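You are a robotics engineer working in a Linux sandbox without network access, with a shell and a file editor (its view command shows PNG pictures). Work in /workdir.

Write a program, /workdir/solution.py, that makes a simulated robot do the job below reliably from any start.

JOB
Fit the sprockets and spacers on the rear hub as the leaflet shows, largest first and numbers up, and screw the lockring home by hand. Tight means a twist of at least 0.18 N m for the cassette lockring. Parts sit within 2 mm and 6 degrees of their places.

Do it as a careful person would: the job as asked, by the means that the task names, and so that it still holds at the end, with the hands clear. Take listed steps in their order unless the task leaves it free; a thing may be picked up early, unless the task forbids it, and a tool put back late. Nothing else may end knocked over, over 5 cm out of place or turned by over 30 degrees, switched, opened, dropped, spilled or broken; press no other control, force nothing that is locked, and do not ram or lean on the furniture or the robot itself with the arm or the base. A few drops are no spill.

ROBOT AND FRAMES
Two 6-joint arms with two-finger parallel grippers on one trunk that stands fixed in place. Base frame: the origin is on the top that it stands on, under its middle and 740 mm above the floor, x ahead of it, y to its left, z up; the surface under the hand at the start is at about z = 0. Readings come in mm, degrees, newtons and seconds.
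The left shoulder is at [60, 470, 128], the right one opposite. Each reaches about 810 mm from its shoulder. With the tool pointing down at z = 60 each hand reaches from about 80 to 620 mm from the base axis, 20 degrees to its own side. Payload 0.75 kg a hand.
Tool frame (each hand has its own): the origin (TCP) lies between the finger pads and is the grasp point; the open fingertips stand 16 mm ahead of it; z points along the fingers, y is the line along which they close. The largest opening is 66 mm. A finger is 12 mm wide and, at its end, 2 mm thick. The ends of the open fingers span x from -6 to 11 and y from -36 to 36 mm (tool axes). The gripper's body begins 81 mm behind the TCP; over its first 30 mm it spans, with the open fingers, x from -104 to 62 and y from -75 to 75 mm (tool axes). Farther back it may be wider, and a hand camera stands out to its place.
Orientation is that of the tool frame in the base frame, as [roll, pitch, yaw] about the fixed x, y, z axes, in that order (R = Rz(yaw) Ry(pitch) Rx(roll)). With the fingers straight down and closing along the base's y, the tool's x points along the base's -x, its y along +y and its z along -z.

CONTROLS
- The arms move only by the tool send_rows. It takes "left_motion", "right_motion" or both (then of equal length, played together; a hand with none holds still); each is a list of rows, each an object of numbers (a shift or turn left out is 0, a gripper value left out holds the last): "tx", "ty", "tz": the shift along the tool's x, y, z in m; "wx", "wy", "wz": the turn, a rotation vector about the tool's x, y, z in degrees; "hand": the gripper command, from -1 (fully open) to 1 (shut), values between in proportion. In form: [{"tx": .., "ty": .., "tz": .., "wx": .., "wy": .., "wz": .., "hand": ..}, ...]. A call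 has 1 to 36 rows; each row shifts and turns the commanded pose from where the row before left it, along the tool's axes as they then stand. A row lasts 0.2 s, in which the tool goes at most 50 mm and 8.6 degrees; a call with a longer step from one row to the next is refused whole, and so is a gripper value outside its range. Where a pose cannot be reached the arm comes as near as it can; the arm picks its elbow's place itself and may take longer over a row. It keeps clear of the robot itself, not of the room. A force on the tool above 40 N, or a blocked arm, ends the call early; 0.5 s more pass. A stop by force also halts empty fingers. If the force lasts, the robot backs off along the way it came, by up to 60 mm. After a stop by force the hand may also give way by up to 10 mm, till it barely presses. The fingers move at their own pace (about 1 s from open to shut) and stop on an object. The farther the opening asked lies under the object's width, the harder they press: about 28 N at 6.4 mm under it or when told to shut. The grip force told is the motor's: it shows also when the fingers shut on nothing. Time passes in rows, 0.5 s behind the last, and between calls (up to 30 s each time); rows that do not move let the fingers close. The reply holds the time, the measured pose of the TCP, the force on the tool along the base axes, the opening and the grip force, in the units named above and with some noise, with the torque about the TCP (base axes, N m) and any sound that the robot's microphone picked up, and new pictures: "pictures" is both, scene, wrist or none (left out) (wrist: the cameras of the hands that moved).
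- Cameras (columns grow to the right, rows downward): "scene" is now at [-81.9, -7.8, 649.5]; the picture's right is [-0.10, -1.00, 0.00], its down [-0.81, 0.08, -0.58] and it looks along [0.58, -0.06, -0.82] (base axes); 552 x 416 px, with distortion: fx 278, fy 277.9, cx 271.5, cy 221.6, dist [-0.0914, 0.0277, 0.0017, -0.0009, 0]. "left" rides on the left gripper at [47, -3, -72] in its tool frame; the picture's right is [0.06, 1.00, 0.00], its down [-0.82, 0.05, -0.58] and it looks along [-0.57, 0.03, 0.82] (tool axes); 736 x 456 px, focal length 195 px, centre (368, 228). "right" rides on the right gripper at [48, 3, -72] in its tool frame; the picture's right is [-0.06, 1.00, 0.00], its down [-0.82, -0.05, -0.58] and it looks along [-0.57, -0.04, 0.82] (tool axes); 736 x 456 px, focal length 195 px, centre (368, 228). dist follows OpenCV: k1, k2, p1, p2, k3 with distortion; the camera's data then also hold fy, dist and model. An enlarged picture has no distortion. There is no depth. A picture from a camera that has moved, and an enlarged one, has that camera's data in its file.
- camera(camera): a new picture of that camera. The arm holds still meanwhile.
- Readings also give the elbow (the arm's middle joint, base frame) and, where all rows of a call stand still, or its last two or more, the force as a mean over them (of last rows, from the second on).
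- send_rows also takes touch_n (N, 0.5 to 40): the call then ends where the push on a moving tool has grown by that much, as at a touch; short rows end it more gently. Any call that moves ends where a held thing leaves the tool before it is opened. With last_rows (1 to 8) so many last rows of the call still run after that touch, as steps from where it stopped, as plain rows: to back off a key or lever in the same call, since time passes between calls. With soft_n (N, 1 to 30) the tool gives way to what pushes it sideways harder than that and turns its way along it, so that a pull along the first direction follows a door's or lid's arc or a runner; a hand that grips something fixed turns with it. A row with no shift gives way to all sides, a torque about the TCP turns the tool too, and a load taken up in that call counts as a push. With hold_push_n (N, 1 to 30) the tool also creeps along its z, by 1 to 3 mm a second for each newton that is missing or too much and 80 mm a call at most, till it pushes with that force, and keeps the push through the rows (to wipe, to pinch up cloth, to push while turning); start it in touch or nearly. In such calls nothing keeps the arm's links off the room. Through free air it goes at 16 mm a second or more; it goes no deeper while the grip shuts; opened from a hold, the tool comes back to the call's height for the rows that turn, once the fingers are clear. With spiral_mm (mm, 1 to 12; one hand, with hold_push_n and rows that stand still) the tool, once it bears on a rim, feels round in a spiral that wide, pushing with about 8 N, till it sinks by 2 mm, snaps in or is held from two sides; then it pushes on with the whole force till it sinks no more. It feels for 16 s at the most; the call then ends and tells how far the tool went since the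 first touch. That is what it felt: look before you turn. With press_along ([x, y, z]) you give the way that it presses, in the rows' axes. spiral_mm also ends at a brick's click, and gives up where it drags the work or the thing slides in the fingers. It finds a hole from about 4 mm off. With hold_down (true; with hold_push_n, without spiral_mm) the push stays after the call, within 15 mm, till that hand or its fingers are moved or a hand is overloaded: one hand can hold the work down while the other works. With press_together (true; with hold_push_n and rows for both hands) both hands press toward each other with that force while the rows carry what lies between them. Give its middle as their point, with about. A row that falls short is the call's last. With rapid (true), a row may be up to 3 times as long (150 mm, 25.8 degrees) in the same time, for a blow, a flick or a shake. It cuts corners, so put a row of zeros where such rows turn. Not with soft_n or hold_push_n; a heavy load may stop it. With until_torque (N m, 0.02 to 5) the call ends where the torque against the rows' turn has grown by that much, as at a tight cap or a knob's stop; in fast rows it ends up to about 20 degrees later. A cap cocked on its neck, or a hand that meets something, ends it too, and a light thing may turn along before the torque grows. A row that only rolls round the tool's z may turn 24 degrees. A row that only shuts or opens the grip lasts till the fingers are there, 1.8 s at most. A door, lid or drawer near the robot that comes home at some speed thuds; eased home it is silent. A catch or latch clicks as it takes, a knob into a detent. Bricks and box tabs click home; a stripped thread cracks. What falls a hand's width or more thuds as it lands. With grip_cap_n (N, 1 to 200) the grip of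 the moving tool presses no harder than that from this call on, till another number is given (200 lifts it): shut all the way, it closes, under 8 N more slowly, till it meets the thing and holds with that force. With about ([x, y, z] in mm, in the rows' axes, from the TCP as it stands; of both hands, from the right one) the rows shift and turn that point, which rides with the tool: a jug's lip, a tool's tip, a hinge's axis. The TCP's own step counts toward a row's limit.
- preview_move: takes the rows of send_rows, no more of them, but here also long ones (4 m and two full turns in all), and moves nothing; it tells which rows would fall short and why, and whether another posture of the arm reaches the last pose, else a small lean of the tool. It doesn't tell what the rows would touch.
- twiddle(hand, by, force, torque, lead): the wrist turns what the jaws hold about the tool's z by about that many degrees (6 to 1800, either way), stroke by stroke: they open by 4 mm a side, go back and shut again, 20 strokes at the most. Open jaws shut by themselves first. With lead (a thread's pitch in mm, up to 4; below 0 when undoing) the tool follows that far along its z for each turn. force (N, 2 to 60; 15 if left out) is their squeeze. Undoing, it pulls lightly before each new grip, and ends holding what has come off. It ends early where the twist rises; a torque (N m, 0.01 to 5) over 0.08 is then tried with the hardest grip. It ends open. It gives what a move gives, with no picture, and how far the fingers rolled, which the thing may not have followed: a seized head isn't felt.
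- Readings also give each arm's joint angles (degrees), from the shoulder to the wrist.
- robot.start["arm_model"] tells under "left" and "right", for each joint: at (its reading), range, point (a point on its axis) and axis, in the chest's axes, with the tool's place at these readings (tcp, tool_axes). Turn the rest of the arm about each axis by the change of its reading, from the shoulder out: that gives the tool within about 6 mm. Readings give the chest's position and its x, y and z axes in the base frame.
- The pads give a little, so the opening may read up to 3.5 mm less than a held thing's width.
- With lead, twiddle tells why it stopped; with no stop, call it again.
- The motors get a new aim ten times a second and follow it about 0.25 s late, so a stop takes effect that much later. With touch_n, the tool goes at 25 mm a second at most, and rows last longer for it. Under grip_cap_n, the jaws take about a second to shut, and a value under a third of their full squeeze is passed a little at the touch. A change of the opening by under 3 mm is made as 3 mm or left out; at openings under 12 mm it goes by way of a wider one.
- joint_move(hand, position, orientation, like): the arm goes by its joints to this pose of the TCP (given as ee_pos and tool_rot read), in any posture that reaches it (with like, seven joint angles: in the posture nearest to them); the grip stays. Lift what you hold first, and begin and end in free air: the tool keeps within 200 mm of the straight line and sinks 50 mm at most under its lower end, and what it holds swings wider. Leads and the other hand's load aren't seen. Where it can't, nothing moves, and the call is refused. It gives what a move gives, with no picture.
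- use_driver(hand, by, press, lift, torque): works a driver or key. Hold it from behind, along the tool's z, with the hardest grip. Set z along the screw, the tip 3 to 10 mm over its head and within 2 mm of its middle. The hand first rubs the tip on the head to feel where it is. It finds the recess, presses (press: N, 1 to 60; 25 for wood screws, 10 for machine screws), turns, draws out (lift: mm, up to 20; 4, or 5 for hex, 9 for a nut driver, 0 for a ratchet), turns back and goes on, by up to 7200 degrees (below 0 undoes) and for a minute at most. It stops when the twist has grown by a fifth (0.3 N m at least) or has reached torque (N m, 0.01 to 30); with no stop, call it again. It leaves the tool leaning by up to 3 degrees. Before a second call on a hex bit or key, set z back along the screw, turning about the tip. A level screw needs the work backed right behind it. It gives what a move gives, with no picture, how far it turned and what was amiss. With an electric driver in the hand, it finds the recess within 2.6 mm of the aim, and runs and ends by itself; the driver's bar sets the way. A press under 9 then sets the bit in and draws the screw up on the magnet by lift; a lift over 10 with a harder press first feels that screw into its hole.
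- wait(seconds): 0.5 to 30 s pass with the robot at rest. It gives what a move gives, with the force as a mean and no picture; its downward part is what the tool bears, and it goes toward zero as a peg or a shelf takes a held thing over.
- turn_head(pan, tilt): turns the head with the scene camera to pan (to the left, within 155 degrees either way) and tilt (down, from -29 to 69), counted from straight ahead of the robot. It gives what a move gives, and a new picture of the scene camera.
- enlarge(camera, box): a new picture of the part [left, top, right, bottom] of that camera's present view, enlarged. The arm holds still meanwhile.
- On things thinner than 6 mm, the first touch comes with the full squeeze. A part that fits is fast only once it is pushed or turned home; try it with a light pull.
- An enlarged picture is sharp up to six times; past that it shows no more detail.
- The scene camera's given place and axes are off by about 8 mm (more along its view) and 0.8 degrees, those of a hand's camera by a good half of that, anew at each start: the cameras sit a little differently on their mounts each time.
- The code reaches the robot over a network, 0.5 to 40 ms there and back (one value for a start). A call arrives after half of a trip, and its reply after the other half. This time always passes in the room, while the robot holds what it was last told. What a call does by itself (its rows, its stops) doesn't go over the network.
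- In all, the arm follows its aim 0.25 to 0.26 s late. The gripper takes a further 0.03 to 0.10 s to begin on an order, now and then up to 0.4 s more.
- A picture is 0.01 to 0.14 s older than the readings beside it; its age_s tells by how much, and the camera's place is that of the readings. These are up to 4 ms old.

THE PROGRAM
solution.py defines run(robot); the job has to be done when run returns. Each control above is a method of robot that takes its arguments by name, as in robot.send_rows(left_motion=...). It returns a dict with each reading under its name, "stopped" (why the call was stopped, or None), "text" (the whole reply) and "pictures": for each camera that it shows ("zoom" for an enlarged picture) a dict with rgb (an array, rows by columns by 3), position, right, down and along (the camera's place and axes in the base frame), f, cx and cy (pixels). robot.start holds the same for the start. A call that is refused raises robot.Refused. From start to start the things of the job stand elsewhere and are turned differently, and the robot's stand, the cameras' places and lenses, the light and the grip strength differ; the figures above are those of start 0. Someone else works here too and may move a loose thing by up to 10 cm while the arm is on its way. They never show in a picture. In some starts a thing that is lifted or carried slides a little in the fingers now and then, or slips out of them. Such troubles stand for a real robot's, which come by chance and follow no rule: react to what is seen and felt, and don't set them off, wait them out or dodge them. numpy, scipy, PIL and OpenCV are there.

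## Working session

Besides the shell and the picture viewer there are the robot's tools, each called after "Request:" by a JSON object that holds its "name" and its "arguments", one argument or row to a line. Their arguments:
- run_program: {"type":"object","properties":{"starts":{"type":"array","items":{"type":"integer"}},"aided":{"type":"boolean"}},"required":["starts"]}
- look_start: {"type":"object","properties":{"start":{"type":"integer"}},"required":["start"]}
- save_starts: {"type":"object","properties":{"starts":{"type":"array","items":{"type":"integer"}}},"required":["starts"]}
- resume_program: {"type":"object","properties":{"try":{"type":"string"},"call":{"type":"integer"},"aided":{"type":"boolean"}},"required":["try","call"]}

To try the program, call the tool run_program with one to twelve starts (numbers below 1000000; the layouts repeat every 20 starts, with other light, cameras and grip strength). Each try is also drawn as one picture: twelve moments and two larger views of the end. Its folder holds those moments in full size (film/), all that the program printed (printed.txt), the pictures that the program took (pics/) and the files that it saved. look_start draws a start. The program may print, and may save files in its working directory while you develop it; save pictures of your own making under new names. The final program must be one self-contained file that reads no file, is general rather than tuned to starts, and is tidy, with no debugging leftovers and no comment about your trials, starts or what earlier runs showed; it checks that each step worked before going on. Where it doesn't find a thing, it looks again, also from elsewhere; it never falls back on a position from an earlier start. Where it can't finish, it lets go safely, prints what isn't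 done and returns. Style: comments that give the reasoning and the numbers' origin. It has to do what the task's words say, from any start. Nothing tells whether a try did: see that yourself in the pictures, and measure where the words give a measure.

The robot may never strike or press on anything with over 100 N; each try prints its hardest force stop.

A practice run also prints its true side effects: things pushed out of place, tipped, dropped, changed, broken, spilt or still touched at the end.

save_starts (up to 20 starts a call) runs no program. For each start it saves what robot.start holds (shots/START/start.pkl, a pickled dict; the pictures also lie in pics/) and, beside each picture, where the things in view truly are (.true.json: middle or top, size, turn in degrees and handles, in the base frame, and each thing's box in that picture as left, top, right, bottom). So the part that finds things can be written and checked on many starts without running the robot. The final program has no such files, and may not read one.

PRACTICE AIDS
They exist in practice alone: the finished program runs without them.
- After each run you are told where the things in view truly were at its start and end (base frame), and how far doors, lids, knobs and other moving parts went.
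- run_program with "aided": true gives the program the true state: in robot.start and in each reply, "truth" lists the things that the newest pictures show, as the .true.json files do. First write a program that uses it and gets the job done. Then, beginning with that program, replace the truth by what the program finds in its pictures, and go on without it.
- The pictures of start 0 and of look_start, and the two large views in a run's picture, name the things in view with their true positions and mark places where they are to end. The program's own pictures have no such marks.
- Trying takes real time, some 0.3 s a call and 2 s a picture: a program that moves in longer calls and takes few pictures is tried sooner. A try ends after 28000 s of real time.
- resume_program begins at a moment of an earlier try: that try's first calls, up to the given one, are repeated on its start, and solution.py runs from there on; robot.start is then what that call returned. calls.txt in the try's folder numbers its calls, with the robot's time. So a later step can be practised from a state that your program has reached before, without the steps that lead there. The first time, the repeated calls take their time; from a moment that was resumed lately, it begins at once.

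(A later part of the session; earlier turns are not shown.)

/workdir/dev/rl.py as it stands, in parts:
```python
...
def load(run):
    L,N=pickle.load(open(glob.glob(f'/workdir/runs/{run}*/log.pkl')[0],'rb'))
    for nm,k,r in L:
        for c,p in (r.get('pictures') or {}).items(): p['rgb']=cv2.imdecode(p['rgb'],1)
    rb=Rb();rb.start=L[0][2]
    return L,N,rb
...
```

```bash
cd /workdir; sed -n '/== *lockring/,$p' runs/057_start80/lines.txt | cut -c1-170 | grep -v " hub  " | head -120
```

```text
262 ==  lockring TRUE (-82 0 37 y0 t0)
267  located  [-81.96 0.62 29.88 | -0.1 -0.2 -0.0] sh 0.77
275  held     [-80.82 -0.53 30.63 | -0.9 -1.2 -0.0] sh 0.78 moved [ 1.14 -1.15  0.63 -0.89 -1.16 -0.  ] 37.8
275    grip: depth -0.1 tilt 1.3 37.8
278  held     [-83.37 0.69 170.68 | 0.5 -0.2 -0.2] sh 0.82 moved [0.02 0.66 0.81 1.13 0.55 0.  ] 37.8
281  held     [29.97 1.61 155.10 | 0.2 -0.0 58.2] sh 0.92 moved [ 0.1  -0.19 -0.42 -0.47  0.04 -0.  ] 37.8
288   down  [-0.00 -1.57 -1.03 | -0.8 -0.3 0.1] [  8.6 -13.8   9.4]
289   turned  -160 [-0.7  0.1 -4. ] [-0.16, -0.04, 0.08] 37.8
292 --  lockring TRUE (31 1 158 y258 t0)
293  ring     [30.56 0.59 151.94 | 0.0 -0.4 -0.0] sh 0.87
303    not settled [ 0.2  -0.2  -0.85] [ 4.7 -6.7  0.3]
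305  held     [30.73 0.36 152.04 | -0.2 -0.6 -0.0] sh 0.87 moved [ 0.17 -0.23  0.1  -0.25 -0.12 -0.  ] 37.4
305    grip: depth 0.8 tilt 0.3 37.4
308  held     [29.79 -1.48 152.29 | -0.2 -0.5 0.2] sh 0.87 moved [-0.63  0.83 -2.96  1.01  0.85  0.32] 37.4
310  held     [30.44 2.44 157.22 | -1.0 -0.5 -0.1] sh 0.83 moved [ 0.08 -0.05 -0.71 -0.81 -0.33 -0.  ] 37.4
318    not settled [-0.21 -0.01  3.32] [-5.9  8.3 -5.8]
319 TROUBLE the left arm was stopped: stopped in row 18 (left hand): the held thing left the tool; the commanded pose is now the measured one
321 --  lockring TRUE (23 0 161 y249 t6)
323  SEATED   [32.97 1.31 151.18 | -0.1 -0.5 0.0] sh 0.16 147
323  anyhow   [21.78 -0.20 153.99 | -0.3 -4.4 -6.8] sh 0.88 False TRUE (23 0 161 y249 t6)
323   stray grip left [2.78 0.00 24.41 | 0.0 177.0 0.0] heading 180 merit -0.6 True
327  anyhow   [23.06 -1.52 157.17 | 0.4 -7.0 -6.8] sh 0.60 False TRUE (23 0 161 y249 t6)
330   taken 37.8 [ 0.5 -2.  -1.1] [1.04 -0.77 0.76 | 0.1 0.1 -0.3]
332  held     [14.59 -1.19 162.93 | 1.9 -0.7 -9.3] sh 0.62 moved [-1.27  0.53 -2.39 -1.04  4.73 -1.97] 37.8
334 TROUBLE the left arm was stopped: stopped in row 6 (left hand): the force on the tool passed its limit at 57 N (the readings are from after the stop); the commanded p
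335  held     [-73.77 0.80 154.80 | -0.2 -5.4 135.7] sh 0.66 moved [ 1.68 -0.39  4.7  -4.83 -1.98  0.01] 37.8
337 --  lockring TRUE (-74 2 162 y29 t4)
339    change [-55.  47.] 167
339    change [ 2. 38.] 161
339    change [  2. -31.] 161
339    change [-91.  47.] 159
344  anyhow   [-78.28 77.97 59.28 | -32.1 3.5 -0.5] sh 0.19 False TRUE (-74 2 162 y29 t4)
345  anyhow   [-70.96 81.94 57.18 | -9.9 -20.2 -3.6] sh 0.23 False TRUE (-74 2 162 y29 t4)
349  anyhow   [-80.91 73.35 65.56 | -34.4 24.3 2.3] sh 0.19 False TRUE (-74 2 162 y29 t4)
350  anyhow   [-78.06 86.73 33.52 | -10.9 8.7 0.3] sh 0.22 False TRUE (-74 2 162 y29 t4)
354  anyhow   [-20.02 16.96 41.88 | -2.8 4.9 1.8] sh 0.14 False TRUE (-74 2 162 y29 t4)
355  anyhow   [0.03 39.43 30.83 | -1.9 -0.2 -0.0] sh 0.12 False TRUE (-74 2 162 y29 t4)
359  anyhow   [-19.69 -27.21 32.27 | 0.8 -1.7 -0.1] sh 0.18 False TRUE (-74 2 162 y29 t4)
360  anyhow   [-27.71 -41.47 31.03 | -3.1 -6.1 0.0] sh 0.17 False TRUE (-74 2 162 y29 t4)
364  anyhow   [-73.85 81.13 64.10 | -26.6 -32.3 1.5] sh 0.18 False TRUE (-74 2 162 y29 t4)
365  anyhow   [-87.27 78.68 60.34 | -14.6 26.2 -2.0] sh 0.21 False TRUE (-74 2 162 y29 t4)
369  anyhow   [-83.58 80.81 64.02 | -14.9 31.4 -4.2] sh 0.23 False TRUE (-74 2 162 y29 t4)
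370  anyhow   [-46.17 7.68 43.82 | -3.8 38.4 1.2] sh 0.24 False TRUE (-74 2 162 y29 t4)
374  anyhow   [-77.04 155.54 25.70 | -20.6 2.3 1.0] sh 0.27 False TRUE (-74 2 162 y29 t4)
375  anyhow   [-81.08 148.66 57.37 | -16.5 9.4 2.2] sh 0.19 False TRUE (-74 2 162 y29 t4)
382  anyhow   [-70.27 -195.09 59.56 | 12.4 18.8 0.8] sh 0.21 False TRUE (-74 2 162 y29 t4)
383  anyhow   [-61.14 -119.04 34.21 | -11.0 3.5 -0.2] sh 0.15 False TRUE (-74 2 162 y29 t4)
390  anyhow   [15.84 -8.37 154.44 | -17.7 -4.4 -0.4] sh 0.30 False TRUE (-74 2 162 y29 t4)
391  anyhow   [0.18 38.69 26.71 | -12.7 3.6 1.0] sh 0.16 False TRUE (-74 2 162 y29 t4)
395  anyhow   [45.94 171.28 33.82 | -16.0 11.5 -1.2] sh 0.30 False TRUE (-74 2 162 y29 t4)
396  anyhow   [47.85 172.35 35.23 | 2.9 -2.6 0.1] sh 0.20 False TRUE (-74 2 162 y29 t4)
403  anyhow   [51.60 -192.54 65.71 | 25.8 27.5 0.4] sh 0.21 False TRUE (-74 2 162 y29 t4)
404  anyhow   [47.57 -114.01 60.15 | -2.9 46.7 -0.1] sh 0.16 False TRUE (-74 2 162 y29 t4)
411  anyhow   [-75.47 221.35 25.63 | -24.6 -2.0 -7.9] sh 0.24 False TRUE (-74 2 162 y29 t4)
412  anyhow   [-82.13 159.03 29.45 | -4.4 17.2 -1.2] sh 0.24 False TRUE (-74 2 162 y29 t4)
419  anyhow   [-71.76 -219.96 71.36 | -30.9 32.0 -1.1] sh 0.16 False TRUE (-74 2 162 y29 t4)
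420  anyhow   [-69.99 -213.10 58.13 | 3.5 29.5 -0.1] sh 0.16 False TRUE (-74 2 162 y29 t4)
426  anyhow   [39.01 173.79 58.31 | -3.4 43.6 -3.0] sh 0.21 False TRUE (-74 2 162 y29 t4)
427  anyhow   [46.68 182.42 55.87 | 15.5 8.2 0.0] sh 0.19 False TRUE (-74 2 162 y29 t4)
433  anyhow   [66.19 -210.31 36.34 | -4.3 -20.4 -1.1] sh 0.15 False TRUE (-74 2 162 y29 t4)
434  anyhow   [64.45 -214.59 36.33 | 0.6 2.2 -0.1] sh 0.15 False TRUE (-74 2 162 y29 t4)
434 FAILED the lockring is not found
FAILED the lockring is not found
436 DONE
```

```bash
cd /workdir && sed -n '/== *collared/,$p' runs/057_start86/lines.txt | cut -c1-170 | head -50; grep -n -B12 -A3 "TROUBLE.*stopped\|free:.*stopped" runs/057_start75/lines.txt | cut -c1-220
```

```text
264 ==  collared sprocket TRUE (-65 -210 51 y0 t0)
269  located  [-64.21 -209.23 49.23 | 0.0 0.1 0.0] sh 0.86
276  held     [-63.75 -208.82 49.57 | 0.5 0.7 0.3] sh 0.72 moved [0.47 0.41 1.57 0.52 0.66 0.31] 45.6
276    grip: depth 1.6 tilt 1.0 45.6
279  held     [-65.06 -209.00 180.88 | 0.1 0.3 0.6] sh 0.53 moved [-0.14 -0.1   0.36 -0.76 -0.18 -0.07] 45.6
281   attempt 
283  held     [30.40 1.45 162.25 | 3.6 -5.7 0.2] sh 0.75 moved [ 0.1   0.39 -0.19  0.85  0.7   0.13] 45.6
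283  hub      [32.81 1.50 152.99 | -0.0 0.0 -0.1] sh 0.70
284   press  [-2.30 0.08 0.88 | 0.3 -7.5 0.0] [-2.8  0.  -4.   7. ] [ 4.1 10.8  3.7]
285   press  [-1.30 0.44 1.29 | 0.4 -7.4 0.1] [ 2.1  0.  -4.   7. ] [ -7.4 -15.4  -0.7]
286   press  [-0.68 0.62 0.87 | 0.1 -5.9 0.2] [ 4.   -0.05 -4.    6.  ] [-11.  -19.2   2.4]
287   press  [-0.50 0.78 0.86 | -0.0 -4.5 0.3] [ 5.28 -0.32 -4.    4.5 ] [-11.3 -20.6   1.2]
288   press  [0.92 0.52 -1.01 | 0.5 -2.7 -0.1] [ 6.38 -0.77 -4.    3.  ] [-10.5 -19.7  -1.8]
289   press  [0.99 0.59 -1.50 | 0.3 -1.4 0.0] [ 6.5  -0.92 -4.    1.5 ] [-11.  -18.3  -2.5]
290   press  [0.84 0.38 -2.22 | 0.6 -0.5 -0.0] [ 0.99  0.59 -7.    0.  ] [-0.4 -1.9  3.9]
291   press  [0.92 0.44 -2.43 | 1.0 -0.9 0.0] [  0.84   0.38 -11.     0.  ] [ -6.1 -13.2   0.6]
292   press  [0.98 0.50 -2.54 | 1.0 -1.0 -0.1] [  0.92   0.44 -15.     0.  ] [ -6.5 -13.8   1.6]
293  held     [32.68 2.15 150.45 | -0.8 2.4 0.3] sh 0.92 moved [-0.81 -0.21  0.   -2.15  2.93  0.32] 45.6
293   on [0.15 0.65 -2.55 | 0.3 2.5 0.3]
295 --  collared sprocket TRUE (30 7 155 y1 t11)
297  hub      [32.80 1.54 153.00 | -0.0 0.0 0.1] sh 0.68
297  SEATED   [32.74 1.71 148.40 | 0.1 -1.0 -0.5] sh 0.16 149
297  anyhow   [31.97 6.52 153.22 | -10.3 -1.1 0.6] sh 0.71 False TRUE (30 7 155 y1 t11)
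297 TROUBLE the right arm finds no posture
297 --  collared sprocket TRUE (30 7 155 y1 t11)
299  hub      [32.70 1.81 152.99 | -0.0 0.0 0.1] sh 0.64
299  SEATED   [32.67 1.88 149.28 | -0.2 -0.2 -0.2] sh 0.18 149
299  anyhow   [31.84 6.68 153.46 | -10.5 -1.5 0.6] sh 0.75 False TRUE (30 7 155 y1 t11)
299 TROUBLE the right arm finds no posture
299 --  collared sprocket TRUE (30 7 155 y1 t11)
301  hub      [32.84 1.80 153.01 | -0.0 -0.0 -0.1] sh 0.70
301  SEATED   [32.62 2.08 148.75 | -0.9 -0.5 -0.7] sh 0.13 149
301  anyhow   [31.99 6.83 153.25 | -10.4 -1.4 0.6] sh 0.68 False TRUE (30 7 155 y1 t11)
301 TROUBLE the right arm finds no posture
301 --  collared sprocket TRUE (30 7 155 y1 t11)
303  hub      [32.60 1.57 153.01 | -0.0 0.0 0.1] sh 0.70
303  SEATED   [32.63 1.72 148.57 | 0.2 -0.6 -0.3] sh 0.15 149
303  anyhow   [31.74 6.57 153.48 | -10.3 -1.3 0.5] sh 0.70 False TRUE (30 7 155 y1 t11)
303 TROUBLE the right arm finds no posture
303 --  collared sprocket TRUE (30 7 155 y1 t11)
305  hub      [32.58 1.61 153.00 | 0.0 0.0 0.0] sh 0.68
305  SEATED   [32.59 1.57 148.98 | -0.0 -0.2 -0.8] sh 0.12 149
305  anyhow   [31.74 6.56 153.34 | -10.7 -1.4 0.6] sh 0.71 False TRUE (30 7 155 y1 t11)
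305 TROUBLE the right arm finds no posture
305 --  collared sprocket TRUE (30 7 155 y1 t11)
307  hub      [32.67 1.61 153.00 | -0.0 0.0 0.2] sh 0.68
307  SEATED   [32.52 1.89 148.47 | -0.1 -0.3 -0.5] sh 0.15 149
307  anyhow   [31.83 6.57 153.20 | -10.6 -0.9 0.6] sh 0.73 False TRUE (30 7 155 y1 t11)
307 TROUBLE the right arm finds no posture
307 --  collared sprocket TRUE (30 7 155 y1 t11)
171-260   press  [0.22 -0.07 -3.92 | 0.5 -0.3 0.1] [ 0.81  0.54 -7.    0.  ] [-3.2 -6.5 -2.7]
172-261  held     [30.65 0.97 148.96 | 0.7 1.3 0.4] sh 0.67 moved [-0.42 -0.09 -0.11  0.15  1.39  0.29] 45.6
173-261   on [-0.21 0.02 -4.04 | 1.2 0.9 0.4]
174-263 --  collared sprocket TRUE (31 1 151 y0 t0)
175-265  hub      [30.95 1.27 152.99 | -0.0 -0.0 -0.2] sh 0.65
176-265  SEATED   [30.66 1.06 148.21 | 0.1 -0.6 0.1] sh 0.69 149
177-265 ==  lockring TRUE (-82 0 37 y0 t0)
178-270  located  [-81.19 0.49 29.88 | -0.1 -0.0 0.0] sh 0.75
179-282  held     [-80.80 0.69 29.85 | -0.4 -0.6 0.0] sh 0.82 moved [ 0.39  0.2  -0.15 -0.4  -0.61 -0.  ] 37.8
180-282    grip: depth 0.5 tilt 0.6 37.8
181-285  held     [-81.73 1.86 172.68 | 0.4 -0.1 0.2] sh 0.81 moved [-0.12  0.54  0.52  0.64  0.45 -0.  ] 37.8
182-288  held     [31.04 2.09 158.15 | 0.2 -0.1 59.3] sh 0.88 moved [ 0.27 -0.12 -0.47 -0.04 -0.17  0.  ] 37.8
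183:295 TROUBLE the left arm was stopped: stopped in row 3 (left hand): the force on the tool passed its limit at 40 N (the readings are from after the stop); the commanded pose is now the measured one
184-296  held     [31.21 1.56 154.25 | 0.6 -0.6 59.1] sh 0.86 moved [ 0.57 -0.38  0.03 -0.69 -0.77  0.  ] 37.7
185-297   free: the left arm cannot reach that far
186-298 --  lockring TRUE (31 0 158 y67 t0)
```

```bash
cd /workdir && cat > dev/calls.py <<'E'
exec(open('/workdir/dev/rl.py').read())
L,N,rb=load(sys.argv[1]); side=sys.argv[2]
for i in range(int(sys.argv[3]),int(sys.argv[4])+1):
    n,k,r=L[i]
    rows=k.get(side+'_motion')
    if n!='send_rows' or not rows: print(i,n); continue
    tot=np.sum([[x.get(a,0) for a in ('tx','ty','tz','wx','wy','wz')] for x in rows],0)*[1000,1000,1000,1,1,1]
    print(i,len(rows),tot.round(1),rows[0].get('hand'),'|',r[side+'_ee_pos'],r[side+'_tool_rot'],r[side+'_opening'],r[side+'_force'],np.array(r[side+'_joint angles'])[[1,3]],(r['stopped'] or '')[:70])
E
python3 dev/calls.py 057_start86 right 288 297; python3 dev/calls.py 057_start75 left 286 298; grep -n "force on the tool" runs/057_start75/lines.txt | cut -c1-120; grep -n "force on the tool" runs/057_start75/calls.txt | cut -c1-200; python3 dev/calls.py 057_start80 left 303 320
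```

```text
288 6 [ 1.2  0.5  0.7 -0.2 -1.5  0. ] None | [367.1, 68.2, 167.8] [-179.7, -32.3, 18.6] 45.6 [-10.5, -19.7, -1.8] [41.9 43.2] 
289 6 [ 0.4  0.3  0.2 -0.2 -1.5  0. ] None | [367.4, 68.3, 167.4] [179.9, -31.0, 18.8] 45.6 [-11.0, -18.3, -2.5] [43.3 40.4] 
290 17 [-7.4 -2.6 -1.1 -0.1 -1.5 -0.3] None | [367.6, 68.0, 166.7] [-179.9, -30.0, 18.6] 45.6 [-0.4, -1.9, 3.9] [44.  38.9] 
291 17 [-2.   0.4  3.4 -0.   0.  -0. ] None | [367.6, 68.0, 166.4] [-179.3, -30.4, 18.4] 45.6 [-6.1, -13.2, 0.6] [43.2 40.6] 
292 17 [-2.1 -0.1  3.5  0.  -0.  -0. ] None | [367.6, 68.1, 166.3] [-179.3, -30.5, 18.3] 45.6 [-6.5, -13.8, 1.6] [43.  40.9] 
293 enlarge
294 4 [0 0 0 0 0 0] -0.6303030303030301 | [368.5, 68.7, 161.9] [-179.8, -30.1, 18.8] 53.8 [-4.4, -9.7, -0.3] [43.8 40.2] 
295 7 [ 16.3  -0.  -28.3   0.6   0.4   0.5] None | [367.3, 67.7, 190.2] [-179.2, -30.1, 18.3] 53.8 [-5.3, -12.5, -5.4] [44.9 32.8] 
296 5 [  9.5   5.2 -15.4   4.6  -1.   -6.8] -0.7212121212121212 | [369.0, 66.2, 192.6] [-179.4, -28.4, 26.7] 56.6 [7.1, 15.4, 3.4] [42.7 35.7] 
297 enlarge
286 15 [-108.8   28.7    1.2    4.8   -4.9  -59. ] None | [371.1, 22.6, 196.1] [-173.5, 0.2, -161.7] 37.8 [-5.8, 6.8, -2.8] [37.5 40. ] 
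287 4 [ 1.6  0.3 13.2 -6.   1.2  0.2] None | [371.3, 22.2, 183.1] [-179.3, -1.0, -161.5] 37.8 [-7.1, 11.1, -4.4] [46.4 26. ] 
288 enlarge
289 3 [-0.1  0.1  4.  -0.3  0.5  0.2] None | [370.3, 20.9, 179.1] [-179.5, -1.5, -161.8] 37.8 [4.2, -4.5, 3.5] [46.7 26.1] 
290 3 [-2.6  0.3 -5.2  0.5 -0.5 -0.2] None | [371.9, 21.1, 178.2] [-179.5, -1.1, -161.7] 37.8 [5.0, -7.5, 2.6] [46.8 26.2] 
291 3 [ 1.   0.2 -2.7  0.2  0.3  0.1] None | [371.6, 21.9, 187.3] [-179.0, -0.9, -161.7] 37.8 [-1.4, 2.0, -0.4] [46.7 24.5] 
292 3 [ 0.3  0.3  6.3 -0.6  0.3  0. ] None | [371.5, 21.8, 176.0] [-179.8, -1.6, -161.6] 37.7 [-2.1, 2.7, -2.7] [46.7 26.7] 
293 3 [ 1.8 -1.  -6.6  0.6 -0.5  0.3] None | [371.2, 22.0, 185.3] [-179.3, -1.1, -161.8] 37.7 [-5.9, 8.9, -3.6] [46.9 24.5] 
294 3 [-0.1  0.1  4.5 -0.3  0.4 -0.2] None | [371.8, 21.3, 185.2] [-179.0, -1.0, -161.8] 37.7 [1.2, -2.5, 2.8] [47.  24.4] 
295 3 [-0.4  0.4  2.8 -0.3  0.2 -0.1] None | [371.1, 21.4, 179.1] [-179.6, -1.5, -161.8] 37.7 [-6.4, 9.2, -3.8] [47.  25.6] stopped in row 3 (left hand): the force on the tool passed its limit a
296 enlarge
297 4 [0 0 0 0 0 0] -0.38181818181818183 | [370.8, 22.1, 183.0] [-179.6, -1.5, -161.8] 45.6 [-7.5, 10.2, -3.3] [47.3 24.3] 
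298 4 [  0.9   3.2 -21.    6.2  -1.7  -0.1] None | [369.5, 22.6, 190.9] [-174.3, -0.1, -161.7] 45.6 [9.6, -12.8, 4.6] [38.  40.1] 
183:295 TROUBLE the left arm was stopped: stopped in row 3 (left hand): the force on the tool passed its limit at 40 N (
303 3 [-1.3 -0.  -0.4  0.  -0.3  0.1] None | [368.0, 11.3, 175.0] [-177.0, 1.5, -158.9] 49.0 [4.7, -6.7, 0.3] [43.5 33.1] 
304 7 [0 0 0 0 0 0] 1.0 | [368.4, 11.5, 175.2] [-177.0, 1.7, -158.9] 37.4 [-4.6, 5.2, -5.9] [43.4 33.2] 
305 enlarge
306 6 [ -1.   -1.7 -13.6  -1.2   0.1  -0. ] None | [368.9, 8.1, 179.0] [-179.0, 1.3, -159.1] 37.4 [3.8, -6.7, -8.1] [53.6 12.8] 
307 4 [  1.    1.5 -18.6   6.1  -1.3  -0. ] None | [367.8, 9.4, 178.6] [-175.8, 2.1, -159.0] 37.4 [18.3, -28.4, 3.8] [42.3 34.7] 
308 enlarge
309 3 [-1.8  0.9  7.3 -2.1  0.7 -0.1] None | [368.3, 13.8, 184.4] [-176.1, 1.8, -159.0] 37.4 [-6.5, 9.5, -24.3] [42. 34.] 
310 enlarge
311 5 [ 1.9 -1.9  0.5 -1.1 -0.2  0. ] None | [369.4, 12.7, 189.3] [-176.7, 1.9, -159.0] 37.4 [-10.4, 15.0, -24.5] [44.4 28.5] 
312 3 [ 1.   0.3  6.4 -0.5  0.1 -0. ] None | [368.9, 12.3, 187.7] [-176.5, 1.9, -158.9] 37.4 [-9.8, 13.7, -21.4] [44.  29.7] 
313 3 [ 0.4 -0.1  2.4 -0.  -0.   0. ] None | [368.9, 12.1, 187.7] [-176.5, 1.9, -158.9] 37.4 [-0.6, 1.9, -8.1] [44.1 29.5] 
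314 3 [ 0.3 -0.   2.2 -0.1 -0.   0. ] None | [368.9, 11.9, 187.7] [-176.4, 1.9, -158.9] 37.4 [6.8, -10.4, 6.0] [43.9 29.8] 
315 3 [ 0.3  0.1  2.7 -0.2 -0.   0. ] None | [368.7, 11.9, 187.6] [-176.5, 2.0, -158.8] 37.4 [-0.2, -0.3, -2.1] [43.9 29.8] 
316 3 [ 0.7 -0.1  2.1 -0.1  0.3  0.2] None | [369.0, 12.1, 187.6] [-176.3, 2.2, -158.8] 37.4 [6.3, -9.3, 7.1] [43.5 30.6] 
317 3 [-0.4  0.3  2.5 -0.1  0.2 -0. ] None | [368.8, 12.3, 187.6] [-176.1, 2.2, -158.8] 37.4 [-8.6, 14.3, -10.0] [43.1 31.4] 
318 3 [-0.1  0.1  2.3 -0.   0.1  0. ] None | [368.4, 11.8, 187.7] [-176.1, 2.0, -158.8] 37.4 [-5.9, 8.3, -5.8] [43.1 31.2] 
319 26 [-1.2  1.2 -0.   0.  -0.2 -0. ] None | [362.5, 11.9, 187.4] [-176.5, 1.7, -160.1] 9.4 [1.8, -4.3, 8.2] [42.2 33.1] stopped in row 18 (left hand): the held thing left the tool; the comma
320 6 [0 0 0 0 0 0] -0.38181818181818183 | [359.6, 11.6, 187.3] [-176.7, 1.5, -160.8] 44.3 [-0.2, -1.8, 4.8] [41.9 33.6] 
```

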